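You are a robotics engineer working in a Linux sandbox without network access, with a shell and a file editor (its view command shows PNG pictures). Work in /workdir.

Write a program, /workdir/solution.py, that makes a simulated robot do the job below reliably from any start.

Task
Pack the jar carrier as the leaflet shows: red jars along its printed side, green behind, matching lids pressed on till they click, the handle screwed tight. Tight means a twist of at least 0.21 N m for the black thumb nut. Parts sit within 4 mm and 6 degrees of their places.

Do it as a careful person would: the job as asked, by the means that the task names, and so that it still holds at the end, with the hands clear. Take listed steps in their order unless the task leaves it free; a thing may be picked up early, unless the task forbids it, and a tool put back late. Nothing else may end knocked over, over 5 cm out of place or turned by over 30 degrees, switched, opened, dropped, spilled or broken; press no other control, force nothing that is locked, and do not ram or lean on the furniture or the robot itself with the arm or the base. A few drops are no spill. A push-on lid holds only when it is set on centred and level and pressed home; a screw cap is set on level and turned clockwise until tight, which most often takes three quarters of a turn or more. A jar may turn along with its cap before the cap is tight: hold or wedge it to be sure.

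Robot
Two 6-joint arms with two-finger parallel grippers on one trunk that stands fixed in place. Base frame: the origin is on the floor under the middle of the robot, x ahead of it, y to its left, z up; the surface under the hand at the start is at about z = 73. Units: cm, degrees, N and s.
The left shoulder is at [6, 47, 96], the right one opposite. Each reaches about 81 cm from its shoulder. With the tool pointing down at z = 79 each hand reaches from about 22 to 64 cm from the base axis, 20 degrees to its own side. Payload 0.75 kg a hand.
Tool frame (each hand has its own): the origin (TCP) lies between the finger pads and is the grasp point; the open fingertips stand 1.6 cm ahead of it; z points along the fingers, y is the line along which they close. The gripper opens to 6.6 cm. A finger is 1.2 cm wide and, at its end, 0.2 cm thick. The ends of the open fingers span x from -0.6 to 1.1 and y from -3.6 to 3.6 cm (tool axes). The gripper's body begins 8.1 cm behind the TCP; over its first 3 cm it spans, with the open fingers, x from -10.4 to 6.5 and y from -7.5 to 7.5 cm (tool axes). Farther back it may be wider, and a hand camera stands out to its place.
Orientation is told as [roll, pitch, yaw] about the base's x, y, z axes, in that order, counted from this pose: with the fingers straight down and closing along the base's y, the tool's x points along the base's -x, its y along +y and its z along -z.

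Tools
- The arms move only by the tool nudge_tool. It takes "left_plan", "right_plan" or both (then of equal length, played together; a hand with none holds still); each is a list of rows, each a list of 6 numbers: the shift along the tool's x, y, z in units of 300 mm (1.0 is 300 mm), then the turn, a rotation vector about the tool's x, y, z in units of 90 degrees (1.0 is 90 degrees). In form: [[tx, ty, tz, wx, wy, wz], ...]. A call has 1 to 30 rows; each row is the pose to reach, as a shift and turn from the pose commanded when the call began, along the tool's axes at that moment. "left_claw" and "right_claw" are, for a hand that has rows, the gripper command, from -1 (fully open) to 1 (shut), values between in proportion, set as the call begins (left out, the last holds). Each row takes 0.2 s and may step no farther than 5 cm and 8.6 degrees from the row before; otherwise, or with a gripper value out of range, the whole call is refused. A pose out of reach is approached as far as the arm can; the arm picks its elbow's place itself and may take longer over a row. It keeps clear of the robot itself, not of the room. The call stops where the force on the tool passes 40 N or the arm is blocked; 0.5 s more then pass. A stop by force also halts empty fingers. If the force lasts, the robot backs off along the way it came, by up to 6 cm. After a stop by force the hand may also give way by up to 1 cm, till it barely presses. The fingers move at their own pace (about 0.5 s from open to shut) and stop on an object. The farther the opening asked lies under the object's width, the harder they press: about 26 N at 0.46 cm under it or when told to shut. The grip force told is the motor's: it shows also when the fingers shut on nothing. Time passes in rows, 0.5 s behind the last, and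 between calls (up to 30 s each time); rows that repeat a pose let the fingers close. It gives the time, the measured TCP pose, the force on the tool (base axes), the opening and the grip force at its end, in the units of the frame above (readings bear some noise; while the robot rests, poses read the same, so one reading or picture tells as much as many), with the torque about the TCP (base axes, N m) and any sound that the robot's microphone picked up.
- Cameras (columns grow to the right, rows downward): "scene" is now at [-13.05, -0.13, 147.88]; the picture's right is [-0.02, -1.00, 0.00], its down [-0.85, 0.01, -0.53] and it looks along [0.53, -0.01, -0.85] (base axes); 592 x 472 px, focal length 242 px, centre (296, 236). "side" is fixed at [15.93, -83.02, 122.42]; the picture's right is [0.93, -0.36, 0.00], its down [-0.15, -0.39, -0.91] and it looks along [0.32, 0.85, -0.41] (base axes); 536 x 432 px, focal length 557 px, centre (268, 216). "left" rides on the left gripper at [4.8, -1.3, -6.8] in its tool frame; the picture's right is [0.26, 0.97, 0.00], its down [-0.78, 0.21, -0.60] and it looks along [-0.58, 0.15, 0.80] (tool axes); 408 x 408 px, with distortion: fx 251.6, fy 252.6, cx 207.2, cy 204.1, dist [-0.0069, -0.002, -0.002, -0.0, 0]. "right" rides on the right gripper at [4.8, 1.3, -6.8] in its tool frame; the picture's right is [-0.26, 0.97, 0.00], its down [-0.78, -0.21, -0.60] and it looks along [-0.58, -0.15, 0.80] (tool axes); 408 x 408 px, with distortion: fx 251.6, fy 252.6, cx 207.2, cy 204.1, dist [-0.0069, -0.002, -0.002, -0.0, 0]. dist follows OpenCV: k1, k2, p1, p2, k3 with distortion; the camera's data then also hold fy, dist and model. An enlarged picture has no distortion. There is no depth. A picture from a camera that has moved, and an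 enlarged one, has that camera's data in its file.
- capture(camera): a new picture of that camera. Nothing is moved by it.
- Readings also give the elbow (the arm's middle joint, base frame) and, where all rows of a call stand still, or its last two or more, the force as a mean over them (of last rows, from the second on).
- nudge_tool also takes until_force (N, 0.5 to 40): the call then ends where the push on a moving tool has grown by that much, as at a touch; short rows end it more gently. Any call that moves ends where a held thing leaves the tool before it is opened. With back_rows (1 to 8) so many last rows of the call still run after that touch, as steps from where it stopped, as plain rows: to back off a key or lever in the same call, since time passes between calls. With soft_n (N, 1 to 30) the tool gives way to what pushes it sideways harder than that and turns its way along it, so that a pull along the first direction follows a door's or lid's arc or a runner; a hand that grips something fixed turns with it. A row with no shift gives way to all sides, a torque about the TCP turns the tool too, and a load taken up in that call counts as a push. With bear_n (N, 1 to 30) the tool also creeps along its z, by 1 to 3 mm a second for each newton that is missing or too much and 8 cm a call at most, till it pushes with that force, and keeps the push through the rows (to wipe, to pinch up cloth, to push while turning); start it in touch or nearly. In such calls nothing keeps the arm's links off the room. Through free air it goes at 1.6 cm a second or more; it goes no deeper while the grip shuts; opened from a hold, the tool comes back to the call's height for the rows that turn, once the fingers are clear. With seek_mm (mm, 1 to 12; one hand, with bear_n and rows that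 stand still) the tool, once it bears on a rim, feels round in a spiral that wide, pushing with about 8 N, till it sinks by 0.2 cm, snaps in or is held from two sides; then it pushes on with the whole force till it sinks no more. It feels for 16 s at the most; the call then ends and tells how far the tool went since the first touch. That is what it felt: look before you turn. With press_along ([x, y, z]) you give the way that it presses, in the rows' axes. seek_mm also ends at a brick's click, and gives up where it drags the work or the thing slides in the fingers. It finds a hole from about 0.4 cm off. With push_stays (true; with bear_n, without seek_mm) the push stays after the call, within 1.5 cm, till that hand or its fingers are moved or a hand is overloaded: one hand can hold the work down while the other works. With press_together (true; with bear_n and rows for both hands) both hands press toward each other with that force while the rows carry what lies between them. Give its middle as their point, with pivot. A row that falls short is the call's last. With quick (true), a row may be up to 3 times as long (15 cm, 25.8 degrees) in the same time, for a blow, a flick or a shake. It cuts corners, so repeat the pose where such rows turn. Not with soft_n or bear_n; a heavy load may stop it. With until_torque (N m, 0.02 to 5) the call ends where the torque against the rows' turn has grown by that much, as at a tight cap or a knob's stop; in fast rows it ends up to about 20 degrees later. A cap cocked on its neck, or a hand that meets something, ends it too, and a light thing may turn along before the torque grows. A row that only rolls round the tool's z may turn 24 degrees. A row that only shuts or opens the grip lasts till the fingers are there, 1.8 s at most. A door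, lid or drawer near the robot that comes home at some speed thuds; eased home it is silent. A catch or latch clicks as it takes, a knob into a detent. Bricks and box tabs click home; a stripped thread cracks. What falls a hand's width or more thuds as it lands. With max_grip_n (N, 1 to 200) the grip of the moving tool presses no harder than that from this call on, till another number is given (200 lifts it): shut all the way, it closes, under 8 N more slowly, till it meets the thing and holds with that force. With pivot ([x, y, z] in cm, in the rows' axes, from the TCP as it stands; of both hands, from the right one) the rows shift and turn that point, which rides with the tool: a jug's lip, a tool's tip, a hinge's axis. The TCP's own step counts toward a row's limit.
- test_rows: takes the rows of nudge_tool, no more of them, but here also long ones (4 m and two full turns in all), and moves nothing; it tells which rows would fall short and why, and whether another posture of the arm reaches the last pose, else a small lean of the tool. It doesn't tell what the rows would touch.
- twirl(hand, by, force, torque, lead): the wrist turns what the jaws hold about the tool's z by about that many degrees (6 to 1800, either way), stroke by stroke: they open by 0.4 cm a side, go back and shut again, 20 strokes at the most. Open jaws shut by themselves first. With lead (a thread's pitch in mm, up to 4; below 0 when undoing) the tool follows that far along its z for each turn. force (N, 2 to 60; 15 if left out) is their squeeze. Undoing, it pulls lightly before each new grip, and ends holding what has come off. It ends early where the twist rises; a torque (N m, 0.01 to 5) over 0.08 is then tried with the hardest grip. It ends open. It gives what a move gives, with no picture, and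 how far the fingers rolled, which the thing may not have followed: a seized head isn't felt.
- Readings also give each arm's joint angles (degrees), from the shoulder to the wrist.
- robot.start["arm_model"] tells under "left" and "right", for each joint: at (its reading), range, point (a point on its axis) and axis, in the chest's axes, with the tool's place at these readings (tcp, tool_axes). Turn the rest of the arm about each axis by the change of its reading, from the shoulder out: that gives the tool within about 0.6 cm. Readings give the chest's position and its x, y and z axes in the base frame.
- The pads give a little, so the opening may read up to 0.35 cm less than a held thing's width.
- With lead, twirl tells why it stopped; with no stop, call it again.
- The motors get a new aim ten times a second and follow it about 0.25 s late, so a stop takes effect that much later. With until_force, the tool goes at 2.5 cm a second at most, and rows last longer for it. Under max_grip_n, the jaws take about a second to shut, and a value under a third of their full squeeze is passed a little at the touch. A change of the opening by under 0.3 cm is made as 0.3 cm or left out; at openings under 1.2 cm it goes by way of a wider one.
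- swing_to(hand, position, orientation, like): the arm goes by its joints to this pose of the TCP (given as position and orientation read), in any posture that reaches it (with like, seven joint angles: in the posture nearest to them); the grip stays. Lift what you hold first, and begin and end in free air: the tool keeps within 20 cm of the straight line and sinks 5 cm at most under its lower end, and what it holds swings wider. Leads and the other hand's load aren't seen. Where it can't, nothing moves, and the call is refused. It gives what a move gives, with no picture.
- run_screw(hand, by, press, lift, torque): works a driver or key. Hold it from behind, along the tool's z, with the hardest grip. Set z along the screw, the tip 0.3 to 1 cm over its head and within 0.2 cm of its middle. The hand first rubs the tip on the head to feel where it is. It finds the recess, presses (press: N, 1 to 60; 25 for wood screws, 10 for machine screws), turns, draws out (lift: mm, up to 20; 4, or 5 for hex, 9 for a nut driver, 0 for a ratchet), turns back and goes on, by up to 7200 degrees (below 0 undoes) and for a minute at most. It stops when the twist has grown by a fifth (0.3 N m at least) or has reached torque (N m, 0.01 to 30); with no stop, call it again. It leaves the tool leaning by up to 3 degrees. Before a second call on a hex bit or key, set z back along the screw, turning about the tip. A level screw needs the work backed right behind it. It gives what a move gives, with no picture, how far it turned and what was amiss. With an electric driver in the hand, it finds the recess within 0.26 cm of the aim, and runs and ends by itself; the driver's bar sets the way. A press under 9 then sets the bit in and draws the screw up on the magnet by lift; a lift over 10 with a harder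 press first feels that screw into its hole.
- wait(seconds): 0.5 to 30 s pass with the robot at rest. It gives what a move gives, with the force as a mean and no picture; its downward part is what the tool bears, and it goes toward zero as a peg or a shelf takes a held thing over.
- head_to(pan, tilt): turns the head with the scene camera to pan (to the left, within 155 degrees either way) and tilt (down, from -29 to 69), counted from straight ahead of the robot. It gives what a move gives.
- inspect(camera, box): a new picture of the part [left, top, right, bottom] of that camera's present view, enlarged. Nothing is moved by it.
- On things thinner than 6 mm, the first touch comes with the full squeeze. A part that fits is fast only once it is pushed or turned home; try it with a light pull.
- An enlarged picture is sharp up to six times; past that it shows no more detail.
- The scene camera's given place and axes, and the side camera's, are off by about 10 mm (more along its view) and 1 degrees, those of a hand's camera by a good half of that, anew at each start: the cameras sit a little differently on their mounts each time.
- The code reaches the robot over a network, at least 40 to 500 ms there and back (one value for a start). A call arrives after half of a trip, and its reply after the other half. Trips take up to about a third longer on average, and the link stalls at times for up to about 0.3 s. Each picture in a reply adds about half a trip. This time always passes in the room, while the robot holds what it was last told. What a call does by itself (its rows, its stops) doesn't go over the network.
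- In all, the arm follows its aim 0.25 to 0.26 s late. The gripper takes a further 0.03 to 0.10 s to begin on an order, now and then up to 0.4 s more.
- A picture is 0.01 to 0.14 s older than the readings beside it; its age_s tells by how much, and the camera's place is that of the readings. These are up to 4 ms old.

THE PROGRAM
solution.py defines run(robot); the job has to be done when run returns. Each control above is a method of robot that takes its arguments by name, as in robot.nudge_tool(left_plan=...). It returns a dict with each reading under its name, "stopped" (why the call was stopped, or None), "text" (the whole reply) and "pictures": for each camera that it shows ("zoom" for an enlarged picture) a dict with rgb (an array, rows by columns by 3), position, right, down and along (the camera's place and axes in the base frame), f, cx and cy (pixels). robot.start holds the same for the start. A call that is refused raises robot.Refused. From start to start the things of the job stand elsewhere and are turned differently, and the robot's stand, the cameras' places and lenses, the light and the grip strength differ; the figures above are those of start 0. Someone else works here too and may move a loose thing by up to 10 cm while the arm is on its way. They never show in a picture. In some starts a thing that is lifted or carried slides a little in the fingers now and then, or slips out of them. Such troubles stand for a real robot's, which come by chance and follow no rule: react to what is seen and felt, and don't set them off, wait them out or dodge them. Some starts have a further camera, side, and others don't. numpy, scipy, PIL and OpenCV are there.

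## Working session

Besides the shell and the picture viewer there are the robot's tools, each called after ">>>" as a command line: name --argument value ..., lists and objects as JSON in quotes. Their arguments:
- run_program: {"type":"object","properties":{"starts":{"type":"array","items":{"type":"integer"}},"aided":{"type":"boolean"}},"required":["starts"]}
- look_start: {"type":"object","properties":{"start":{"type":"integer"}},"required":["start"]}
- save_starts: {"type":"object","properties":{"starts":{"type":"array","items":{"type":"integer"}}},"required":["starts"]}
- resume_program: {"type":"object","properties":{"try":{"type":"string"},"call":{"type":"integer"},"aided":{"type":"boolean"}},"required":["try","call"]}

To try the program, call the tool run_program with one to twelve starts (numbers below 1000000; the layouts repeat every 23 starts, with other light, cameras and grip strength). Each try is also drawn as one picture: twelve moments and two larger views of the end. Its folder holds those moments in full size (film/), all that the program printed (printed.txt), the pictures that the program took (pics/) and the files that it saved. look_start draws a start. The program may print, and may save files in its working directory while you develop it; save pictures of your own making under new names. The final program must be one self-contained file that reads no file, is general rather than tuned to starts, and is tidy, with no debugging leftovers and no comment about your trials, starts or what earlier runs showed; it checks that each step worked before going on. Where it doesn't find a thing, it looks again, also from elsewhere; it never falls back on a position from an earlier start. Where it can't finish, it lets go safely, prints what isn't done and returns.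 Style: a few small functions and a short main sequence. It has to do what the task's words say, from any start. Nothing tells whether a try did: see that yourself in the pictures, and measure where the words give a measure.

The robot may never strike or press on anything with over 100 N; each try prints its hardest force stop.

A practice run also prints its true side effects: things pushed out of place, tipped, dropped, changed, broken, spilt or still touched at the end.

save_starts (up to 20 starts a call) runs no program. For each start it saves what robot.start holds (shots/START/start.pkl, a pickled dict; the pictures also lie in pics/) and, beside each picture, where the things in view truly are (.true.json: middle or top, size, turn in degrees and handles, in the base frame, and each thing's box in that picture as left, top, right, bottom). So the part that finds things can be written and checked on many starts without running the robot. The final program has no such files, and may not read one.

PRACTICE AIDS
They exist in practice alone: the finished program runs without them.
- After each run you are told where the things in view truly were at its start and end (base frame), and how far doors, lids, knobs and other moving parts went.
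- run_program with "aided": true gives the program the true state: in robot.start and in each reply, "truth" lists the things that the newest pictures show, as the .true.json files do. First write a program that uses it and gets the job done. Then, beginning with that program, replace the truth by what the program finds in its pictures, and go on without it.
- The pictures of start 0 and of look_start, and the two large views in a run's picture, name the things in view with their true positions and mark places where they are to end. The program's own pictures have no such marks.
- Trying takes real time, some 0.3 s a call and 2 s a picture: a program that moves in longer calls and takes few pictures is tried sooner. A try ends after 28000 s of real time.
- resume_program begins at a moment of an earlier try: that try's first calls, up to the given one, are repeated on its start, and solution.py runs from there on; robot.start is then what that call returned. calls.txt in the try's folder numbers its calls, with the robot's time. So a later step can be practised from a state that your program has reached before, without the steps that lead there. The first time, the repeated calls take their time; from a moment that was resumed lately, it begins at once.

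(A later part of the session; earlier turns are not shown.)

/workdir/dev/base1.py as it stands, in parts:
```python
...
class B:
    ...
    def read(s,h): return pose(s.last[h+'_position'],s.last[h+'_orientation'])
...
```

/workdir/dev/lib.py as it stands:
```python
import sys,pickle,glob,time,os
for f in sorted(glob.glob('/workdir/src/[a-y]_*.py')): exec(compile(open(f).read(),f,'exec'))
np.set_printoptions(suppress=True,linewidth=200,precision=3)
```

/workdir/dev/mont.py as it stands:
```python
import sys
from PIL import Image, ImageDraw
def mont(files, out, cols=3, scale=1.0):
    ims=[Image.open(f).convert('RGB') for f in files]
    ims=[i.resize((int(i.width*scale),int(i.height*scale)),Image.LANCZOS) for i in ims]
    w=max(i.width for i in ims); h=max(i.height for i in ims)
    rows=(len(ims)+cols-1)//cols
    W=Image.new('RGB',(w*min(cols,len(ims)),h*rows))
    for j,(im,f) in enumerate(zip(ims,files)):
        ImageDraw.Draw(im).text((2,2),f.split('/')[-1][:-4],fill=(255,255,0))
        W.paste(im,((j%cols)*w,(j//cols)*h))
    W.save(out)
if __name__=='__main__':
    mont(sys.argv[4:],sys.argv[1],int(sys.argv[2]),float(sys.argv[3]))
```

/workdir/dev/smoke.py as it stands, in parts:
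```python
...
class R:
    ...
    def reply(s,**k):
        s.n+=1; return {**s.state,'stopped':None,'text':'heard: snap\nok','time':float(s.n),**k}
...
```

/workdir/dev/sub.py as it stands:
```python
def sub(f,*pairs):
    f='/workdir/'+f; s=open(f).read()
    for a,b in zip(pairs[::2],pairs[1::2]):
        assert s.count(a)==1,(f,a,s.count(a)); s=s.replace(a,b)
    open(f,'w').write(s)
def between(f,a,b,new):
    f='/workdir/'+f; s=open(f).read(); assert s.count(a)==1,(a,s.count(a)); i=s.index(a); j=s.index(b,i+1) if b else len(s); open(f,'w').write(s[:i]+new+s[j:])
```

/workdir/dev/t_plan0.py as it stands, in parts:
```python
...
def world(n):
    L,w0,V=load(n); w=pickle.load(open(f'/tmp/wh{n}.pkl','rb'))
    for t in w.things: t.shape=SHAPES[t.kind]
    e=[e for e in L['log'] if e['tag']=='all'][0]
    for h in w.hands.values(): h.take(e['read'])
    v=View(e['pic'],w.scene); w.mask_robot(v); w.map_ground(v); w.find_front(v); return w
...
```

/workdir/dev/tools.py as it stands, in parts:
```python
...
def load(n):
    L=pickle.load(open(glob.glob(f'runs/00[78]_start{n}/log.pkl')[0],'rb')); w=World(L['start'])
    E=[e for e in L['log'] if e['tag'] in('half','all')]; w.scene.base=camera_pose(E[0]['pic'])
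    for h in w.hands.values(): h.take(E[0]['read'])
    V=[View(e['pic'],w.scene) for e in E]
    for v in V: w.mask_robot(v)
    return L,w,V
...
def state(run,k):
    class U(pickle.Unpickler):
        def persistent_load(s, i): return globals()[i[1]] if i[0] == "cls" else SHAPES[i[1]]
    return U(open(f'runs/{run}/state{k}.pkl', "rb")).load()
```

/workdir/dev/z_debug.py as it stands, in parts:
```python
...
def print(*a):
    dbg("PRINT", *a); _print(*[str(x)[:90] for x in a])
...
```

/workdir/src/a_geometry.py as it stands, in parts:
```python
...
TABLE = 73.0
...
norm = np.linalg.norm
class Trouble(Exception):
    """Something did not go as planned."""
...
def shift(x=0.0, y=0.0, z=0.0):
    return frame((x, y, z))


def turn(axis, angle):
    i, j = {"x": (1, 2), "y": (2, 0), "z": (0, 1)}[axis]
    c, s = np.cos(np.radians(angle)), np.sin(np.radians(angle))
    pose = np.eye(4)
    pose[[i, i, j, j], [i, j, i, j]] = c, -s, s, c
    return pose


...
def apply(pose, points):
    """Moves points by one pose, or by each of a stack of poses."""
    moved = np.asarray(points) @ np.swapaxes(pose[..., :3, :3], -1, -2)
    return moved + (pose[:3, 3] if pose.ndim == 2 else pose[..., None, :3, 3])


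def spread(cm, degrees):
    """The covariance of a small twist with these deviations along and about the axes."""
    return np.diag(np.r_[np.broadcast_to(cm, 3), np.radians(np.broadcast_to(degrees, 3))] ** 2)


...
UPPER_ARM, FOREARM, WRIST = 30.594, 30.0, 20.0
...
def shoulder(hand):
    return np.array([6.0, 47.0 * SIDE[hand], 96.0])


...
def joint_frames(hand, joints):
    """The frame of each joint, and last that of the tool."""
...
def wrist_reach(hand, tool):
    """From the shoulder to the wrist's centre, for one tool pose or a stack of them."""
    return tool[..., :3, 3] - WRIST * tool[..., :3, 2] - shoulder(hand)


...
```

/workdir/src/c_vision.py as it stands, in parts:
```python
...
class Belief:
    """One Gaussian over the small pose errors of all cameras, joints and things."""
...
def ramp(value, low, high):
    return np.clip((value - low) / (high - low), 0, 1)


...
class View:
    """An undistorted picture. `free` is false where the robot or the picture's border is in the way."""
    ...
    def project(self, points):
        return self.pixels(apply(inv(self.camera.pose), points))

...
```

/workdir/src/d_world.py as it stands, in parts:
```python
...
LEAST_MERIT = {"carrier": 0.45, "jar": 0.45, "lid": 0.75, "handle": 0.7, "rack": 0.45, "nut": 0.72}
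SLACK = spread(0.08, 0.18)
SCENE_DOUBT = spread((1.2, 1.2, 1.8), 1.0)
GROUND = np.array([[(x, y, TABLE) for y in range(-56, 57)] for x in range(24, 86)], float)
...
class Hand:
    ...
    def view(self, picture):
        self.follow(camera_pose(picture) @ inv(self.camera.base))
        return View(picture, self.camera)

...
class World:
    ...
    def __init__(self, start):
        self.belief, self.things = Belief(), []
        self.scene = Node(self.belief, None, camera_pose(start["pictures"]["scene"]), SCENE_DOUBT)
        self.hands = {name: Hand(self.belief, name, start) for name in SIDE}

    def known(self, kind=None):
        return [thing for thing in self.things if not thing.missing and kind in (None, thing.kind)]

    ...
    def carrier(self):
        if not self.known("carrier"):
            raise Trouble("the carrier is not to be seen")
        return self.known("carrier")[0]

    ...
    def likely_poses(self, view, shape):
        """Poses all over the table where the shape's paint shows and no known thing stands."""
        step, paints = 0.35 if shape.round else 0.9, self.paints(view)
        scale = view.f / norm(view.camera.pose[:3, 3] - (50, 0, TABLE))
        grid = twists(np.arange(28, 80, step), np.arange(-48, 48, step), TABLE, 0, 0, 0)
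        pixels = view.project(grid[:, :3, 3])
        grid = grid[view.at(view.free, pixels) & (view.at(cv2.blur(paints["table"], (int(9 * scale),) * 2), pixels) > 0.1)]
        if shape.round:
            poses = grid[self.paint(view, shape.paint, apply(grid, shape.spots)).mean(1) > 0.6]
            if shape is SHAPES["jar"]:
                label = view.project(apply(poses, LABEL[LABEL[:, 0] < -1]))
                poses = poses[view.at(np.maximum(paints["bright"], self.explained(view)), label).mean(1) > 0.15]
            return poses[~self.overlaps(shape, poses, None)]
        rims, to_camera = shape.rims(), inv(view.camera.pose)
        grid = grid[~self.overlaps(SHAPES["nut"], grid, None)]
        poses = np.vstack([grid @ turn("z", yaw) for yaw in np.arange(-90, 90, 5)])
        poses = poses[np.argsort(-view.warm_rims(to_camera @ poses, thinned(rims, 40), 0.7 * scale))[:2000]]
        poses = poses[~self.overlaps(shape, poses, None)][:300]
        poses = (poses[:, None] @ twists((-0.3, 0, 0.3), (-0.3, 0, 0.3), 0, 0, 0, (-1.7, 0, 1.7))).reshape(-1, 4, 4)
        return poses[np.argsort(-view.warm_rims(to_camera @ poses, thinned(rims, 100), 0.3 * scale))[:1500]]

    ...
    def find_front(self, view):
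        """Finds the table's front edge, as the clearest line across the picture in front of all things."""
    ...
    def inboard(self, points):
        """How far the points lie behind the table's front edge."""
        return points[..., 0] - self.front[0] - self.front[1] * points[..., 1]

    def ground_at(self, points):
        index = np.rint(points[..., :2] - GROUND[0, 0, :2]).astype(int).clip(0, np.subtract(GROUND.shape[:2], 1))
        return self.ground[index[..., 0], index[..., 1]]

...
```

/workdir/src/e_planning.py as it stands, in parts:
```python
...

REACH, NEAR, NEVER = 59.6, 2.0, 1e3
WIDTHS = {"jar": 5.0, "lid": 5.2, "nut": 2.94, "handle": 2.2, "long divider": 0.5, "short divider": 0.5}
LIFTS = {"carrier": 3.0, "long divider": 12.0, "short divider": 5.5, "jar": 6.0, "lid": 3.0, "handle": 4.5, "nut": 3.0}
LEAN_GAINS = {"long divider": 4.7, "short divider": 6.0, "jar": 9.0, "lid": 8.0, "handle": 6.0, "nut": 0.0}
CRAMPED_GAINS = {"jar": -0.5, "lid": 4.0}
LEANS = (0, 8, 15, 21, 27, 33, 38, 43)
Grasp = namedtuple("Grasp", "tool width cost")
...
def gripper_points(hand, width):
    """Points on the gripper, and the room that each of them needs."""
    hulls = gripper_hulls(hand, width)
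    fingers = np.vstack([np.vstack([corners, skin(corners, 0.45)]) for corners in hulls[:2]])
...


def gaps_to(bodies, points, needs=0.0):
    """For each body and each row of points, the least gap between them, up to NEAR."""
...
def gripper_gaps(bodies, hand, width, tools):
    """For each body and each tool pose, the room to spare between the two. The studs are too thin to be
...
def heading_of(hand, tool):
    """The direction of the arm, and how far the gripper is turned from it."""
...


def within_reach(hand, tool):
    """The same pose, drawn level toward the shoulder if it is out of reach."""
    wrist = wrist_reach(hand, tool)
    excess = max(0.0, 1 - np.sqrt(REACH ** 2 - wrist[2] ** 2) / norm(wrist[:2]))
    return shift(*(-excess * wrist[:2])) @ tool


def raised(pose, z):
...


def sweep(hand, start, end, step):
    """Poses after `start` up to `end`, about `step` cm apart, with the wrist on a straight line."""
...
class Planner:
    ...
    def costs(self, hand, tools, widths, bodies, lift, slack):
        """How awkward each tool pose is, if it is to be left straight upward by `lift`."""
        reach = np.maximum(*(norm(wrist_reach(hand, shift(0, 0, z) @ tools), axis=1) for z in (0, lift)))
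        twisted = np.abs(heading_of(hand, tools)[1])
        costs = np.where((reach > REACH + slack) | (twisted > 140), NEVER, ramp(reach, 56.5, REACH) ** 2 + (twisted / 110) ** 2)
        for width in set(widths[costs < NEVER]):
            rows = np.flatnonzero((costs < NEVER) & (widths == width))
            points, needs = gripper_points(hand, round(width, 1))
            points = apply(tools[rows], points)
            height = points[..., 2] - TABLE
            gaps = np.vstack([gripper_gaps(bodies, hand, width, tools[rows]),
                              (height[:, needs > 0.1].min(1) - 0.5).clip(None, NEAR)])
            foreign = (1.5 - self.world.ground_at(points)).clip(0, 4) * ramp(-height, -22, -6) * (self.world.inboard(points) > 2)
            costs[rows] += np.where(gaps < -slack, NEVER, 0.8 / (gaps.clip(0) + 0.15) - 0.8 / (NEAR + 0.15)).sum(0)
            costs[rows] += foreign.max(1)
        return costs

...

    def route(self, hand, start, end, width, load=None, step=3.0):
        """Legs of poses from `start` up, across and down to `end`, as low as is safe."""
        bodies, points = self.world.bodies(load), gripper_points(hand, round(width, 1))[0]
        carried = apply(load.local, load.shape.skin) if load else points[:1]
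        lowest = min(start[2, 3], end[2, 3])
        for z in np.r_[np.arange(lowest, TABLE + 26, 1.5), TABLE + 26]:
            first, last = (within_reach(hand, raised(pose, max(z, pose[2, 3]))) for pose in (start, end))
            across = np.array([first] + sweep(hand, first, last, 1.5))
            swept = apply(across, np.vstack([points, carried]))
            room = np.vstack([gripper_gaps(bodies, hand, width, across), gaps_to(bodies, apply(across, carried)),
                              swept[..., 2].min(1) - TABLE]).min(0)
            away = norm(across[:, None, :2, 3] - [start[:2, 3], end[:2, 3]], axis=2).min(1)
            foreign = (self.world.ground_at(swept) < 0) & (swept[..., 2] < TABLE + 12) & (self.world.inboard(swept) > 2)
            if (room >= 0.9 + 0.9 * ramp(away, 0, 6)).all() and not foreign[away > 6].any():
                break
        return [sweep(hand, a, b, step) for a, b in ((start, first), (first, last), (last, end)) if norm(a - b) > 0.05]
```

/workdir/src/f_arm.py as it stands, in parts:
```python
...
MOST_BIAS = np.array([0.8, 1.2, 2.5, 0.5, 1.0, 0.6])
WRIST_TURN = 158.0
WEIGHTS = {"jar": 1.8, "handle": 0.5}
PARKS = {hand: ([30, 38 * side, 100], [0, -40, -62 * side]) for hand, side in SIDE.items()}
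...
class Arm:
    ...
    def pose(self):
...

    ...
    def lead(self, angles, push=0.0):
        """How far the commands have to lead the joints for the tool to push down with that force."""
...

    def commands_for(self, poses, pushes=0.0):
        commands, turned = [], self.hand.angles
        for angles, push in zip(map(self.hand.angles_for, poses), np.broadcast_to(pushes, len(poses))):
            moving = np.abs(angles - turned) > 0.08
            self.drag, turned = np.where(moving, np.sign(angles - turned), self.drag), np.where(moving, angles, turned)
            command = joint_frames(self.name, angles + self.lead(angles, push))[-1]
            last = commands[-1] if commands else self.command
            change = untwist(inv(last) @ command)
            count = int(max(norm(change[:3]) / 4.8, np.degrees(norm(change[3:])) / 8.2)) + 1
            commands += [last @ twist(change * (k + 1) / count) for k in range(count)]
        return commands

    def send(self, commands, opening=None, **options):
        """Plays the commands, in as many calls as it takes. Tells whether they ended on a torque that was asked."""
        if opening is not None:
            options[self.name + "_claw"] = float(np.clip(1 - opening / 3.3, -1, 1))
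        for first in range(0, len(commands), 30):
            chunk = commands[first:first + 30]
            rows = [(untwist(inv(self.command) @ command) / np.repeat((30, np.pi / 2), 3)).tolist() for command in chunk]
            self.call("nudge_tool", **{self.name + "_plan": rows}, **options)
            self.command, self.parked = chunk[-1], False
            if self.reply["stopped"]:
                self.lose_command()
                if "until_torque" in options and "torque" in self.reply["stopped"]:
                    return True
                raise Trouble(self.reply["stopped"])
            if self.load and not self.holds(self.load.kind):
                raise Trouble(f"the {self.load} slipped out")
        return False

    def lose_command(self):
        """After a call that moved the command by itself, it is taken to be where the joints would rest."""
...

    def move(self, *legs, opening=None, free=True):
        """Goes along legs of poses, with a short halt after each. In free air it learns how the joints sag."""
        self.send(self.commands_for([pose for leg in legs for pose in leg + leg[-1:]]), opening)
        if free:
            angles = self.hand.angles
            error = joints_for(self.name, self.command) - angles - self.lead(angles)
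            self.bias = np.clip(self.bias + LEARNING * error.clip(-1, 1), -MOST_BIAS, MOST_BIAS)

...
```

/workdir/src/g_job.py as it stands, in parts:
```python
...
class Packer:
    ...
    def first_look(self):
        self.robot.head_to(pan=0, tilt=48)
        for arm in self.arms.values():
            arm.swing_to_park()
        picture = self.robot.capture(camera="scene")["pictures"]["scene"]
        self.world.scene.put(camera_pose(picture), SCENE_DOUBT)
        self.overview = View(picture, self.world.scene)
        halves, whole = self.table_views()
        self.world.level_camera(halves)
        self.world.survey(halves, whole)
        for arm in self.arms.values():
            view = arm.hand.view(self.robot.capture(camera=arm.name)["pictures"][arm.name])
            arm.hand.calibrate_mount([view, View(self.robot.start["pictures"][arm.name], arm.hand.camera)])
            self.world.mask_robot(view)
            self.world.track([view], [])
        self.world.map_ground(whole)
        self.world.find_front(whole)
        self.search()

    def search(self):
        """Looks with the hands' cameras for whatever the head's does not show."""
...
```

View /workdir/start0/pics/000_side.png

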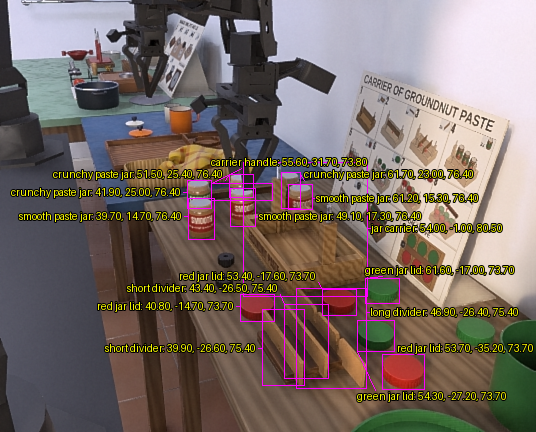

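```bash
cd /workdir && cat > /tmp/l.py <<'E'
exec(open('dev/tools.py').read())
def ray(j,u,v): return np.array(j['position']), np.array(j['along'])+(u-j['cx'])/j['f']*np.array(j['right'])+(v-j['cy'])/j['f']*np.array(j['down'])
j=json.load(open('start0/pics/000_side.json'))
o,d=ray(j,470,303); foot=o+d*(73-o[2])/d[2]; print(foot)
o,d=ray(j,523,107); print(o+d*(foot[1]-o[1])/d[1])
for run in ('020_start6','020_start2','020_start14','020_start5','020_start8'):
    w=state(run,0)['world']; g=w.ground
    print(run,w.carrier.pose[:2,3].round(1),[ (y,24+int(np.argmax(g[26:,y+56]<0))+26) for y in range(-40,41,8)])
E
python3 /tmp/l.py; cat dev/t_plan.py dev/t_room.py dev/sub.py; grep -n -B3 -A6 "out of reach" runs/020_start12/log.txt | cut -c1-220 | head -50
```

```text
[ 72.809 -24.399  73.   ]
[ 76.017 -24.399 104.259]
020_start6 [53.4 -1.7] [(-40, 64), (-32, 83), (-24, 78), (-16, 70), (-8, 68), (0, 72), (8, 69), (16, 74), (24, 80), (32, 80), (40, 50)]
020_start2 [55.1  0.3] [(-40, 64), (-32, 80), (-24, 80), (-16, 69), (-8, 69), (0, 69), (8, 70), (16, 74), (24, 79), (32, 79), (40, 50)]
020_start14 [57.6 -1.3] [(-40, 64), (-32, 82), (-24, 70), (-16, 69), (-8, 71), (0, 74), (8, 73), (16, 74), (24, 80), (32, 80), (40, 50)]
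020_start5 [59.4  8.4] [(-40, 58), (-32, 50), (-24, 85), (-16, 73), (-8, 73), (0, 74), (8, 73), (16, 73), (24, 79), (32, 50), (40, 85)]
020_start8 [52.8 -5.1] [(-40, 81), (-32, 70), (-24, 69), (-16, 69), (-8, 69), (0, 69), (8, 71), (16, 84), (24, 79), (32, 50), (40, 50)]
# plays the sequence with perfect execution
_a=sys.argv if 'sys' in dir() else None
src=open('dev/t_plan0.py').read(); exec(src[:src.index("if __name__")])
class FArm:
    def __init__(s,n): s.name=n; s.load=None
class Fake(Packer):
    def __init__(s,w): s.world=w; s.planner=Planner(w); s.arms={n:FArm(n) for n in SIDE}; s.out=[]
    def pick(s,arm,thing,plan): arm.load=thing; s.plan=plan
    def put_on_table(s,arm,goal): arm.load.put(goal,on_table(0,0)); s.out.append(f"[{arm.load.kind}>{goal[0,3]:.0f},{goal[1,3]:.0f} {desc(s.plan)}]")
    def insert(s,arm,step): arm.load.put(s.plan.goal,on_table(0,0),s.seat_of(step)[0]); s.out.append(desc(s.plan).replace('.','')[0]+f"{s.plan.cost:.0f}")
    def centre(s,*a): pass
    def release(s,*a): pass
    def pull(s,pose):
        plan=s.planner.direct(s.world.carrier,pose); c=s.world.carrier; s.out.append(f"<C {c.pose[0,3]:.0f},{c.pose[1,3]:.0f},{yaw_of(c.pose):.0f}>{pose[0,3]:.0f},{pose[1,3]:.0f},{yaw_of(pose):.0f} {desc(plan)}>"); c.put(pose,on_table(0,0))
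for n in map(int,sys.argv[1:]):
    f=Fake(world(n)); t0=time.time()
    try:
        for number,step in enumerate(STEPS):
            if number in (0,1,3): f.draw_carrier(STEPS[number:])
            f.pack(STEPS[number:])
    except Trouble as e: f.out.append('FAIL '+str(e))
    print(n,*f.out,round(time.time()-t0),'s',flush=True)
exec(open('dev/tools.py').read())
import sys
np.set_printoptions(suppress=True,precision=1,linewidth=200)
def draw_map(w,extra=(),S=10):
    g=w.ground; im=np.where(g[...,None]>0,(200,200,200),(90,90,90)).astype(np.uint8)
    im=cv2.resize(im,None,fx=S,fy=S,interpolation=cv2.INTER_NEAREST)[::-1,::-1].copy()
    px=lambda p:np.c_[(56.5-p[...,1])*S,(85.5-p[...,0])*S].astype(np.int32)
    for shape,pose in w.bodies(): cv2.polylines(im,[cv2.convexHull(px(apply(pose,shape.corners)))],True,(255,0,0),1)
    for shape,pose in extra: cv2.polylines(im,[cv2.convexHull(px(apply(pose,shape.corners)))],True,(0,0,255),1)
    cv2.polylines(im,[px(np.array([(w.front[0]+w.front[1]*y,y) for y in(-56,56)]))],False,(0,160,0),1)
    for h in SIDE:
        for r in (56,59.5): cv2.circle(im,tuple(px(shoulder(h)[None])[0].tolist()),int(r*S),(0,140,200),1)
    return im
if __name__=='__main__':
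    st=state(sys.argv[1],int(sys.argv[2])); w=st['world']; P=Planner(w)
    print([(t,t.pose[:2,3]) for t in w.known('nut')], w.front)
    for c,pose,b in itertools.islice(P.work_poses(STEPS),6): print(round(c,1),pose[:2,3],round(yaw_of(pose)),[(t,t.pose[:2,3]) for t in b])
    cv2.imwrite('/tmp/m.png',draw_map(w))
def sub(f,*pairs):
    f='/workdir/'+f; s=open(f).read()
    for a,b in zip(pairs[::2],pairs[1::2]):
        assert s.count(a)==1,(f,a,s.count(a)); s=s.replace(a,b)
    open(f,'w').write(s)
def between(f,a,b,new):
    f='/workdir/'+f; s=open(f).read(); assert s.count(a)==1,(a,s.count(a)); i=s.index(a); j=s.index(b,i+1) if b else len(s); open(f,'w').write(s[:i]+new+s[j:])
458- 347  684.6   look#164 right mean 0.80 n1  
459- 348  688.3  move r [1, 3] to [ 70.28 -28.5   76.4 ] lean 38 err [-0.    0.03 -0.01] 0.4 dq [-0.09  0.01 -0.15  0.57  0.03 -0.34] F [-4.1, -2.7, 1.1] w 6.6
460- 349  688.3   look#165 right mean 0.33 n1 green lid 0.33 d[0. 0. 0.] LOW green lid:0.33
461: 350  691.5    TEXT nudge_tool right hand out of reach, approached as far as the arm can: row 5 (row 5: joint 2 at its end (1 is at the shoulder); short by 0.5 cm and 0.0 degrees)
462- 350  691.5  move r [1, 3] to [ 70.28 -28.5   74.9 ] lean 38 err [-0.04  0.09  0.76] 0.7 dq [ 0.04 -1.79  2.27 -0.35 -0.98  0.8 ] F [-2.2, -2.5, 0.6] w 6.6
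463- 351  693.4  grip r (0,) w 0.0 f 20.6 F [1.4, 0.1, -0.4]
464- 351  693.4 PRINT Looking again: the fingers did not close on the green lid
465- 351  693.4 CLEAR_HANDS
466- 352  694.9  grip r (1.0,) w 0.99 f 0.1 F [3.9, 0.9, -1.1]
467- 353  697.0  move r [5] to [ 70.1  -28.42  78.54] lean 38 err [-0.27 -0.04  0.02] 0.2 dq [ 0.03 -1.07  2.12 -0.31 -0.91  0.55] F [5.5, 2.4, -2.3] w 0.99
```

```bash
cd /workdir && grep -n "INSPECT\|PRINT\|^ *[0-9]* *[0-9.]* STEP" runs/020_start13/log.txt | cut -c1-200 | tail -22; grep -n -B12 -A3 "nut did not stay" runs/020_start5/log.txt | cut -c1-200 | head -40;  grep -n -B5 -A1 "lid did not stay" runs/020_start13/log.txt | cut -c1-200 | head -20
```

```text
284: 235  393.8 STEP 5 green jar
313: 257  428.5 STEP 6 red jar
339: 278  465.7 STEP 7 red jar
369: 301  501.6 STEP 8 red jar
410: 324  539.7 INSPECT [] [0.28 0.19 0.19 0.26 0.22 0.39 0.42 0.64 0.6   inf  inf  inf  inf  inf  inf  inf  inf  inf]
411: 324  539.7 STEP 9 green lid
456: 361  588.6 STEP 10 green lid
495: 392  631.5 STEP 11 green lid
505: 400  648.0 PRINT Looking again: the fingers did not close on the green lid
545: 431  693.7 PRINT Looking again: the green lid did not stay where it was put
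572: 451  726.4 STEP 12 red lid
608: 479  770.2 STEP 13 red lid
648: 512  820.1 STEP 14 red lid
700: 540  862.4 INSPECT [] [0.24 0.18 0.25 0.23 0.48 0.22 0.4  0.88 0.54 0.2  0.49 0.24 0.23 0.41 0.52  inf  inf  inf]
701: 540  862.4 STEP 15  handle
736: 566  901.6 INSPECT [] [0.25 0.18 0.29 0.24 0.45 0.23 0.39 0.95 0.56 0.19 0.5  0.24 0.16 0.41 0.54 0.46  inf  inf]
737: 566  901.6 STEP 16  nut
842: 659 1096.4 STEP 17  nut
954: 744 1268.0 INSPECT [] [0.23 0.16 0.3  0.23 0.53 0.27 0.4  1.   0.39 0.22 0.59 0.35 0.21 0.39 0.25 0.37 0.1  0.09]
957: 745 1268.0 INSPECT [7] [0.23 0.16 0.35 0.25 0.53 0.27 0.41 1.01 0.39 0.23 0.59 0.34 0.21 0.39 0.25 0.37 0.14 0.09]
958: 745 1268.0 PRINT Not done: red jar
959: 745 1268.0 PRINT calls 745 sim 1268.0 real 2528
45-  38   74.3  grip r (0,) w 2.68 f 32.2 F [2.0, 4.4, 5.1]
46-  38   74.3 PUT_ON_TABLE [ 58. -21.  73.]
47-  39   79.4  move r [3, 13, 2] to [ 58.   -21.11  77.51] lean 15 err [ 0.28 -0.17  0.19] 0.6 dq [-0.25 -0.16 -0.04 -0.01 -0.29 -0.09] F [0.1, -0.3, 1.2] w 2.68
48-  40   79.4   look#18 scene mean 0.96 n8 nut -1.00 d[-0.  0.  0.] tilt 0.5 
49-  41   79.4   look#19 right mean 0.74 n9 nut 0.64 d[-0.08 -1.28  1.56] tilt 36.0 LOW green jar:0.48
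50-  46  110.9  move r [123, 6] to [ 58.23 -21.31  74.46] lean 51 err [0.13 0.1  0.98] 0.6 dq [ 0.09 -0.93  0.12 -0.23  0.57 -0.15] F [-9.5, -6.0, 13.2] w 2.68
51-  47  112.2  press r 3 err [0.23 0.16 0.97] 0.9 dq [ 0.04 -0.59 -0.66  0.07  0.85 -0.14] F [-4.8, -3.9, 14.5] T [-0.19, 0.07, -0.06] w 2.68
52-  47  112.2 RELEASE
53-  48  113.7  grip r (3.68,) w 3.72 f 1.3 F [-3.7, -1.6, 7.6]
54-  49  115.5  move r [5] to [ 58.23 -21.15  77.9 ] lean 51 err [-0.05  0.05 -0.45] 0.7 dq [-0.08  0.4  -0.27  0.66 -0.32 -0.35] F [4.0, 4.2, -2.8] w 3.69
55-  50  115.5   look#20 scene mean 0.91 n3 nut -1.00 d[ 0. -0. -0.] 
56-  51  115.5   look#21 right mean 0.49 n4 nut 0.41 d[ 0.04 -0.03  0.11] LOW green lid:0.31 nut:0.41
57:  51  115.5 PRINT Looking again: the nut did not stay where it was put
58-  51  115.5 CLEAR_HANDS
59-  52  123.8  move r [13] to [ 30. -38. 100.] lean 40 err [-0.13  0.05  0.32] 1.1 dq [ 0.35 -1.23  0.21 -0.26 -0.39  0.4 ] F [0.8, 0.6, -1.6] w 3.69
60-  52  123.8 FIND_THINGS
540- 427  690.4 RELEASE green jar
541- 428  692.2  grip r (6.08,) w 6.08 f 0.1 F [-1.0, -0.8, 0.2]
542- 429  693.7  move r [3] to [43.86 11.25 84.53] lean 37 err [0.16 0.17 0.21] 0.3 dq [ 0.    0.67 -1.76 -0.38  1.15  0.63] F [1.1, 0.4, -0.8] w 6.08
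543- 430  693.7   look#193 scene mean 0.87 n12 green lid -1.00 d[-0.01 -0.04  0.  ] 
544- 431  693.7   look#194 right mean 0.74 n3 green lid 0.40 d[-0.03 -0.03 -0.  ] LOW green lid:0.40
545: 431  693.7 PRINT Looking again: the green lid did not stay where it was put
546- 431  693.7 CLEAR_HANDS
```

```bash
cd /workdir && sed -n 655,699p runs/020_start13/log.txt | grep -v "TRUE" | cut -c1-170 | tail -22; grep "TRUE" runs/020_start13/log.txt | grep -i "paste jar" | cut -c1-120 | tail -12; python3 dev/mont.py /tmp/m.png 3 0.5 runs/020_start5/o019_right.jpg runs/020_start13/o194_right.jpg $(ls runs/020_start13/o*scene.jpg | tail -1)
```

```text
 524  841.1   look#234 right mean 0.90 n8 red lid 0.95 d[-0.01 -0.02  0.03] tilt 0.9; red jar 0.97 d[-0.   -0.02 -0.03] 
 525  843.1  move r [1, 2] to [37.39 10.88 83.7 ] lean 27 err [0.03 0.02 0.35] 0.4 dq [-0.06 -0.17 -0.36  0.25  0.49  0.06] F [-2.5, -2.8, 0.3] w 5.12
 526  843.1   look#235 right mean 0.89 n6 red lid 0.91 d[ 0. -0.  0.] tilt 0.5; red jar 0.90 d[ 0.   -0.02  0.01] 
 527  845.3  move r [5] to [37.39 10.88 82.6 ] lean 27 err [-0.05  0.01  0.55] 0.4 dq [-0.07 -0.7   0.36  0.49  0.02 -0.32] F [1.4, 1.6, 1.4] w 5.12
 528  846.8  press r 5 err [-0.05 -0.02  0.09] 0.1 dq [ 0.01 -0.22  0.26  0.07 -0.07 -0.13] F [0.7, 1.7, 5.1] T [-0.11, 0.01, 0.01] w 5.12
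 529  848.6  press r 16 err [-0.08 -0.09  0.07] 0.1 dq [ 0.07 -0.38  0.6  -0.21 -0.19  0.31] F [0.3, -0.5, 16.1] T [0.1, -0.09, -0.01] w 5.12
 530  850.0    TEXT nudge_tool heard: snap
 530  850.0  press r 21 err [-0.15 -0.16 -0.04] 0.3 dq [ 0.08 -0.33  0.63 -0.12  0.02  0.26] F [3.6, 8.1, 18.9] T [-0.06, -0.05, -0.02] w 5.12
 531  852.6  press r 1.0 err [-0.03  0.04 -0.03] 0.2 dq [ 0.   -0.02  0.13  0.13 -0.24 -0.15] F [-1.5, -3.0, 3.6] T [0.15, -0.04, -0.04] w 5.12
 531  852.6 CENTRE [-3.3   6.6   6.55] red jar
 532  852.6   look#236 right mean 0.86 n4 red lid 0.88 d[0.03 0.01 0.04] tilt 0.0 
 533  855.0  move r [3, 2] to [37.45 10.98 81.91] lean 27 err [-0.2  -0.02  0.03] 0.6 dq [ 0.15 -0.71  1.48 -0.19 -1.25 -0.06] F [0.4, -0.4, 3.6] w 5.12
 534  855.0   look#237 right mean 0.86 n5 red lid 0.95 d[ 0. -0. -0.] tilt 0.2 
 534  855.0 RELEASE red jar
 535  856.8  grip r (6.12,) w 6.12 f 0.1 F [0.4, 0.4, 1.2]
 536  858.2  move r [3] to [37.2  10.85 84.13] lean 27 err [-0.09 -0.09 -0.15] 0.1 dq [ 0.01 -0.19  0.65  0.1  -0.38 -0.03] F [-0.1, 0.7, -1.7] w 6.12
 537  858.2   look#238 scene mean 0.92 n6 red lid -1.00 d[-0.01 -0.02 -0.  ] 
 538  858.2   look#239 right mean 0.88 n7 red lid 0.85 d[-0.01 -0.07  0.01] 
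 538  858.2    FAULTS [0.25 0.18 0.24 0.24 0.53 0.2  0.34 0.82 0.44 0.23 0.51 0.26 0.24 0.42 0.49]
 538  858.2 CLEAR_HANDS
 539  862.4  move r [13] to [ 30. -38. 100.] lean 40 err [ 0.57 -0.45  1.19] 1.3 dq [-0.56 -0.32 -2.23 -1.1   1.    1.53] F [-1.0, 0.5, -1.9] w 6.12
 540  862.4   look#240 scene mean 0.90 n16 green jar 0.95 d[-0.01 -0.01  0.  ]; red jar 0.82 d[-0.04 -0.02  0.  ]; red jar 0.89 d[-0.04 -0.02  0.  ] 
 538  858.2    TRUE smooth paste jar [-3.27 -6.59  4.2 ] yaw 38.0 tilt 0 [73.8, 80.6]
 538  858.2    TRUE smooth paste jar [-3.22 -0.18  4.2 ] yaw -6.0 tilt 0 [73.8, 80.6]
 538  858.2    TRUE smooth paste jar [-3.45  6.56  4.2 ] yaw 23.0 tilt 0 [73.8, 80.6]
 538  858.2    TRUE crunchy paste jar [ 3.36 -6.45  4.2 ] yaw -74.0 tilt 0 [73.8, 80.6]
 538  858.2    TRUE crunchy paste jar [3.61 0.05 4.2 ] yaw 241.0 tilt 0 [73.8, 80.6]
 538  858.2    TRUE crunchy paste jar [3.37 6.58 4.2 ] yaw 94.0 tilt 0 [73.8, 80.6]
 741 1263.1    TRUE smooth paste jar [-3.31 -6.59  4.2 ] yaw 38.0 tilt 0 [73.8, 80.6]
 741 1263.1    TRUE smooth paste jar [-3.14 -0.17  4.2 ] yaw -7.0 tilt 0 [73.8, 80.6]
 741 1263.1    TRUE smooth paste jar [-3.33  6.58  4.2 ] yaw 23.0 tilt 0 [73.8, 80.6]
 741 1263.1    TRUE crunchy paste jar [ 3.43 -6.59  4.2 ] yaw -74.0 tilt 0 [73.8, 80.6]
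 741 1263.1    TRUE crunchy paste jar [ 3.61 -0.08  4.2 ] yaw 241.0 tilt 0 [73.8, 80.6]
 741 1263.1    TRUE crunchy paste jar [3.51 6.57 4.2 ] yaw 94.0 tilt 0 [73.8, 80.6]
```

View /tmp/m.png

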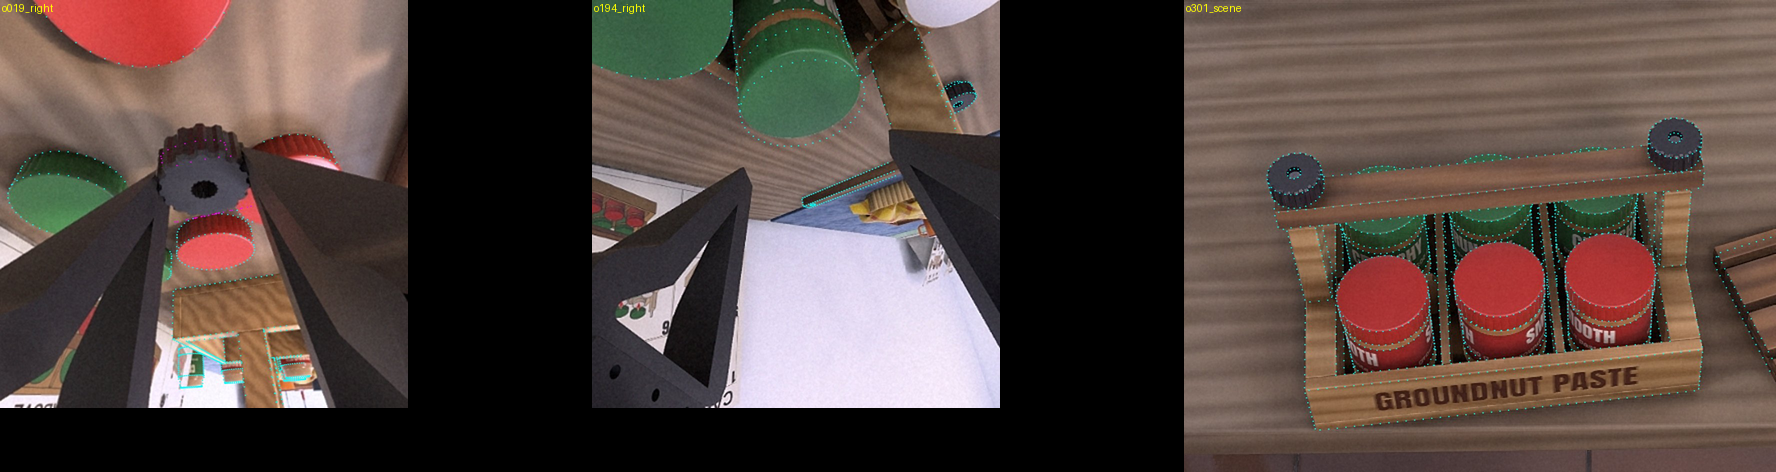

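```bash
cd /workdir && cat > /tmp/c.py <<'E'
import glob,re,numpy as np
np.set_printoptions(suppress=True,precision=2,linewidth=200)
pairs=[];ends=[];rel=[];ns=[]
for d in sorted(glob.glob('runs/020_*')):
    L=open(d+'/log.txt').read().split('\n'); i=0
    while i<len(L):
        if ' CENTRE' in L[i] and ('6.55' in L[i]):
            errs=[];j=i+1
            while j<len(L) and 'RELEASE' not in L[j] and 'PRINT' not in L[j]:
                m=re.search(r'move .* lean (\d+) err \[(.*?)\].* F \[(.*?)\]',L[j])
                if m: errs.append(np.array(m[2].split(),float))
                j+=1
            pairs+=[np.r_[a,b] for a,b in zip(errs,errs[1:])]; ns.append(len(errs)); ends+=errs
            dd=np.zeros(3)
            for l in L[j:j+6]:
                m=re.search(r'look#.* lid \S+ d\[(.*?)\]',l)
                if m: dd+=np.array(m[1].split(),float)
                m=re.search(r'move .* lean (\d+) err \[(.*?)\]',l)
                if m: e=np.r_[float(m[1]),np.array(m[2].split(),float)]
            rel.append(np.r_[dd,e]); i=j
        i+=1
P=np.array(pairs); E=np.array(ends); R=np.array(rel)
print('moves per centre',np.bincount(ns)); print('err mean',E.mean(0),'sd',E.std(0)); print('corr',[np.corrcoef(P[:,k],P[:,3+k])[0,1].round(2) for k in range(3)])
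print('release shift mean',R[:,:3].mean(0),'sd',R[:,:3].std(0)); print('withdraw err mean',R[:,4:].mean(0),'sd',R[:,4:].std(0))
print(R[np.argsort(-np.linalg.norm(R[:,:2],axis=1))[:8]])
E
python3 /tmp/c.py
```

```text
moves per centre [24 17  3  3]
err mean [ 0.06 -0.02  0.06] sd [0.1  0.11 0.09]
corr [np.float64(-0.15), np.float64(0.88), np.float64(0.58)]
release shift mean [-0.01 -0.01  0.01] sd [0.04 0.06 0.03]
withdraw err mean [-0.05 -0.05 -0.25] sd [0.07 0.1  0.18]
[[-0.22 -0.05 -0.05 15.    0.02  0.   -0.06]
 [-0.03 -0.18 -0.08 30.   -0.05 -0.04  0.02]
 [-0.01 -0.14  0.05  3.   -0.08 -0.06 -0.21]
 [-0.02 -0.13  0.05  1.    0.01 -0.09 -0.1 ]
 [-0.05  0.12 -0.02 32.   -0.12 -0.06 -0.5 ]
 [ 0.   -0.12  0.02 13.   -0.    0.02  0.03]
 [ 0.09 -0.07  0.01  2.    0.08  0.04 -0.06]
 [-0.05  0.1  -0.03 33.   -0.07 -0.11 -0.35]]
```

```bash
cd /workdir && cp -r src /tmp/src_020 && cat > /tmp/e.py <<'E'
exec(open('dev/sub.py').read())
# --- reach
sub('src/e_planning.py',
'''REACH, NEAR, NEVER = 59.6, 2.0, 1e3
''','''REACH, NEAR, NEVER = 59.6, 2.0, 1e3
LOW_ELBOW = UPPER_ARM * turn("z", 10.3)[:2, 0]
''',
'''def within_reach(hand, tool):
    """The same pose, drawn level toward the shoulder if it is out of reach."""
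    wrist = wrist_reach(hand, tool)
    excess = max(0.0, 1 - np.sqrt(REACH ** 2 - wrist[2] ** 2) / norm(wrist[:2]))
    return shift(*(-excess * wrist[:2])) @ tool
''','''def overreach(hand, tool):
    """How far the wrist lies beyond its reach, measured level. The elbow can't sink as low as the shoulder."""
    wrist = wrist_reach(hand, tool)
    stretched = np.sqrt((REACH ** 2 - wrist[..., 2] ** 2).clip(0))
    bent = LOW_ELBOW[0] + np.sqrt((FOREARM ** 2 - (wrist[..., 2] - LOW_ELBOW[1]).clip(None, 0) ** 2).clip(0))
    return norm(wrist[..., :2], axis=-1) - np.minimum(stretched, bent)


def within_reach(hand, tool):
    """The same pose, drawn level toward the shoulder if it is out of reach."""
    outward = wrist_reach(hand, tool)[:2]
    return shift(*(-max(0.0, overreach(hand, tool)) * outward / norm(outward))) @ tool
''',
'''        reach = np.maximum(*(norm(wrist_reach(hand, shift(0, 0, z) @ tools), axis=1) for z in (0, lift)))
        twisted = np.abs(heading_of(hand, tools)[1])
        costs = np.where((reach > REACH + slack) | (twisted > 140), NEVER, ramp(reach, 56.5, REACH) ** 2 + (twisted / 110) ** 2)
''','''        beyond = np.maximum(overreach(hand, tools), overreach(hand, shift(0, 0, lift) @ tools))
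        twisted = np.abs(heading_of(hand, tools)[1])
        costs = np.where((beyond > slack) | (twisted > 140), NEVER, ramp(beyond, -3.1, 0) ** 2 + (twisted / 110) ** 2)
''',
'''            costs[rows] += foreign.max(1)
''','''            costs[rows] += foreign.max(1) + 3 * (2.5 - self.world.before_leaflet(points).min(1)).clip(0, 4)
''',
'''LEANS = (0, 8, 15, 21, 27, 33, 38, 43)''','''LEANS = (0, 8, 15, 21, 27, 33, 38, 43, 48)''')
between('src/e_planning.py','    def route(self',None,'''    def crossing(self, hand, start, end, step, points):
        """Poses from one to the other, bowed toward the robot as far as it takes to keep these points off the leaflet."""
        poses = np.array(sweep(hand, start, end, step))
        bow = np.sin(np.linspace(0, np.pi, len(poses) + 1)[1:]).clip(0) ** 0.7
        gaps = self.world.before_leaflet(apply(np.r_[[start], poses], points)).min(1)
        lack = (min(3.5, gaps[0], gaps[-1]) - gaps[1:]) / np.maximum(bow, 0.3)
        return [shift(-np.clip(lack.max(), 0, 15) * share) @ pose for share, pose in zip(bow, poses)]

    def route(self, hand, start, end, width, load=None, step=3.0):
        """Legs of poses from `start` up, across and down to `end`, as low as is safe."""
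        bodies, points = self.world.bodies(load), gripper_points(hand, round(width, 1))[0]
        carried = apply(load.local, load.shape.skin) if load else points[:1]
        points, lowest = np.vstack([points, carried]), min(start[2, 3], end[2, 3])
        for z in np.r_[np.arange(lowest, TABLE + 26, 1.5), TABLE + 26]:
            first, last = (within_reach(hand, raised(pose, max(z, pose[2, 3]))) for pose in (start, end))
            across = np.array([first] + self.crossing(hand, first, last, 1.5, points))
            swept = apply(across, points)
            room = np.vstack([gripper_gaps(bodies, hand, width, across), gaps_to(bodies, apply(across, carried)),
                              swept[..., 2].min(1) - TABLE]).min(0)
            away = norm(across[:, None, :2, 3] - [start[:2, 3], end[:2, 3]], axis=2).min(1)
            foreign = (self.world.ground_at(swept) < 0) & (swept[..., 2] < TABLE + 12) & (self.world.inboard(swept) > 2)
            if (room >= 0.9 + 0.9 * ramp(away, 0, 6)).all() and not foreign[away > 6].any():
                break
        legs = (sweep(hand, start, first, step), self.crossing(hand, first, last, step, points), sweep(hand, last, end, step))
        return [leg for leg, origin in zip(legs, (start, first, last)) if norm(leg[-1] - origin) > 0.05]
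''')
sub('src/f_arm.py',
'''            self.command, self.parked = chunk[-1], False
''','''            self.command, self.parked = chunk[-1], False
            if "out of reach" in self.reply["text"]:
                self.lose_command()
                raise Trouble("a pose was out of reach")
''',
'''            command = joint_frames(self.name, angles + self.lead(angles, push))[-1]
''','''            command = joint_frames(self.name, np.minimum(angles + self.lead(angles, push), JOINT_ENDS))[-1]
''',
'''WRIST_TURN = 158.0
''','''JOINT_ENDS = np.array([180, -9.1, 180, 180, 180, 180])
WRIST_TURN = 158.0
''',
'''        if free:
            angles = self.hand.angles
''','''        if free and norm((self.pose - legs[-1][-1])[:3, 3]) > 3:
            raise Trouble("the hand met something")
        if free:
            angles = self.hand.angles
''')
# --- leaflet
sub('src/d_world.py',
'''        self.belief, self.things = Belief(), []
''','''        self.belief, self.things, self.front, self.leaflet = Belief(), [], (25, 0), (85, 0)
''',
'''    def ground_at(self, points):
''','''    def find_leaflet(self):
        """Finds the foot of the leaflet, which leans on the wall, as the longest straight end of the bare table."""
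        xs, ys = np.arange(62, 80), np.arange(-44, 45)
        bare = self.ground_at(np.stack(np.broadcast_arrays(xs[:, None] + self.front[1] * ys, ys), -1)) > 0
        ends = (bare[:-2] & ~bare[2:]).astype(np.float32)
        ends = cv2.blur(ends, (2 * LEAFLET[0] + 1, 1), borderType=cv2.BORDER_CONSTANT)
        row, column = np.unravel_index(ends.argmax(), ends.shape)
        self.leaflet = xs[row] + 1, ys[column]
        for thing in self.known():
            thing.lost = self.before_leaflet(thing.pose[:3, 3]) < 0

    def before_leaflet(self, points):
        """How far the points are clear of the leaflet, at the least."""
        x, y, height = points[..., 0], points[..., 1], points[..., 2] - TABLE
        return np.max([self.leaflet[0] + self.front[1] * y + 0.1 * height - x,
                       np.abs(y - self.leaflet[1]) - LEAFLET[0] - 2, height - LEAFLET[1]], 0)

    def ground_at(self, points):
''',
'''        pixels = view.project(grid[:, :3, 3])
''','''        grid = grid[self.before_leaflet(grid[:, :3, 3]) > 0]
        pixels = view.project(grid[:, :3, 3])
''',
'''SLACK = spread(0.08, 0.18)
''','''LEAFLET = 21, 33
SLACK = spread(0.08, 0.18)
''')
sub('src/g_job.py','''        self.world.find_front(whole)
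''','''        self.world.find_front(whole)
        self.world.find_leaflet()
''')
E
python3 /tmp/e.py && cat dev/t_plan0.py | head -14 && cat > dev/t_leaf.py <<'E'
exec(open('dev/tools.py').read())
ims=[]
for d in sorted(glob.glob('runs/020_start*'))+sorted(glob.glob('runs/01[0-9]_start*'))[-3:]:
    try: w=state(d[5:],0)['world']
    except Exception as e: continue
    w.find_leaflet(); L=[p for p in sorted(glob.glob(d+'/pics/*zoom.png'))][2]
    pic=json.load(open(L[:-3]+'json')); pic['rgb']=cv2.imread(L)[...,::-1].copy(); v=View(pic,w.scene); im=pic['rgb'][...,::-1].copy()
    ys=w.leaflet[1]+np.array([-21,21]); P=np.c_[w.leaflet[0]+w.front[1]*ys,ys,[73,73]]
    cv2.polylines(im,[v.project(P).astype(np.int32)],False,(0,0,255),2); h=im.shape[0]
    im=cv2.resize(im[:int(h*.55)],(440,150)); cv2.putText(im,d[9:]+str(np.array(w.leaflet)),(3,140),0,.45,(0,255,255)); ims.append(im)
    print(d,[t for t in w.things if t.lost],end='; ')
ims+=[ims[0]*0]*(-len(ims)%3)
cv2.imwrite('/tmp/m.png',np.vstack([np.hstack(ims[i:i+3]) for i in range(0,len(ims),3)]))
E
python3 dev/t_leaf.py
```

```text
exec(open('dev/tools.py').read())
def world(n):
    L,w0,V=load(n); w=pickle.load(open(f'/tmp/wh{n}.pkl','rb'))
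    for t in w.things: t.shape=SHAPES[t.kind]
    e=[e for e in L['log'] if e['tag']=='all'][0]
    for h in w.hands.values(): h.take(e['read'])
    v=View(e['pic'],w.scene); w.mask_robot(v); w.map_ground(v); w.find_front(v); return w
def desc(p):
    if p.cost>=NEVER: return '--'
    t=p.grasp.tool; return f"{p.hand[0]}{p.cost:.1f}/{180-tilt_of(t):.0f}"
PL=[('long divider',shift(0,0,FLOOR))]+[('short divider',standing(0,y,90,FLOOR)) for y in(3.3,-3.3)]+[('jar',shift(x,y,FLOOR)) for x in(3.3,-3.3) for y in(-6.6,0,6.6)]+[('lid',shift(x,y,FLOOR+LID_SEAT)) for x in(3.3,-3.3) for y in(6.6,0,-6.6)]+[('handle',shift(0,0,POST_TOP))]+[('nut',shift(0,y,HANDLE_TOP)) for y in(10.55,-10.55)]
if __name__=='__main__':
    w=world(0); P=Planner(w); print(len(gripper_points('left',6.0)[0]))
    for C in [(44,0,0),(46,0,0),(48,0,0),(50,0,0),(54,0,0),(46,5,0),(46,5,-15),(44,8,-15),(46,-4,0),(51,7,0)]:
runs/020_start11 []; runs/020_start12 []; runs/020_start13 [green lid]; runs/020_start14 []; runs/020_start15 []; runs/020_start2 []; runs/020_start3 []; runs/020_start4 []; runs/020_start5 []; runs/020_start6 [green lid]; runs/020_start7 []; runs/020_start8 []; 
```

View /tmp/m.png

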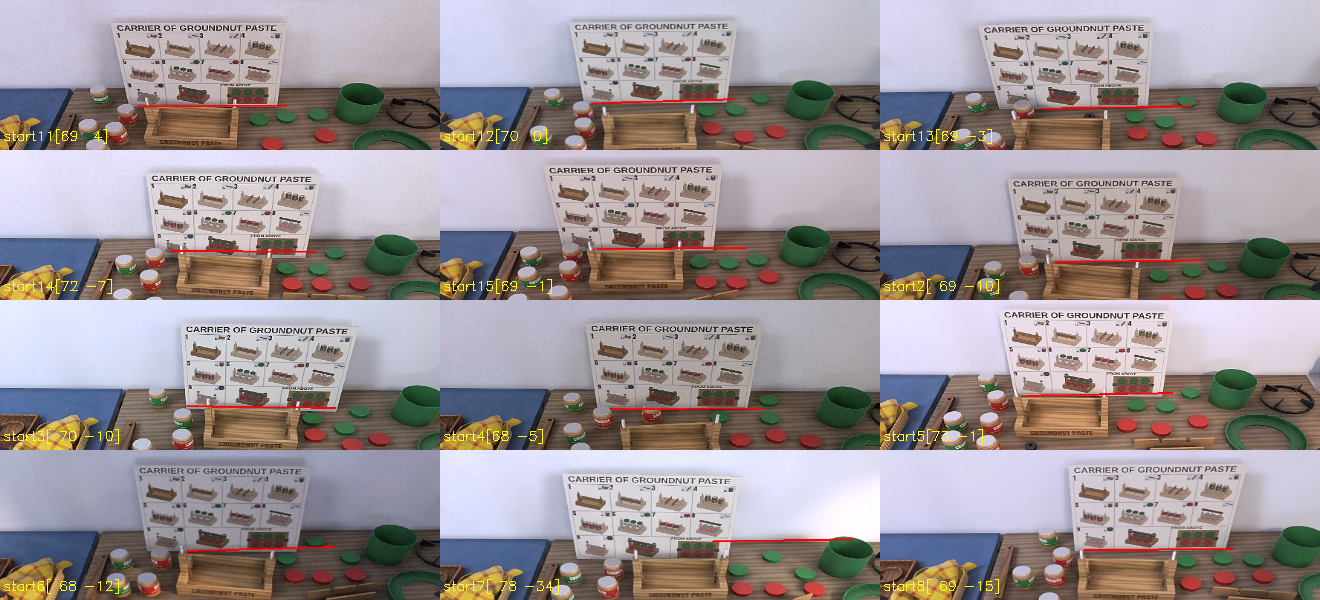

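```bash
cd /workdir && python3 - <<'E'
import cv2,glob
p=sorted(glob.glob('runs/020_start12/pics/*zoom.png'))[2]; im=cv2.imread(p); print(p,im.shape)
im=im[:int(im.shape[0]*.45),int(im.shape[1]*.25):int(im.shape[1]*.72)]; print(int(cv2.imread(p).shape[1]*.25)); cv2.imwrite('/tmp/m.png',cv2.resize(im,None,fx=2,fy=2,interpolation=cv2.INTER_CUBIC))
E
```

```text
runs/020_start12/pics/008_zoom.png (472, 592, 3)
148
```

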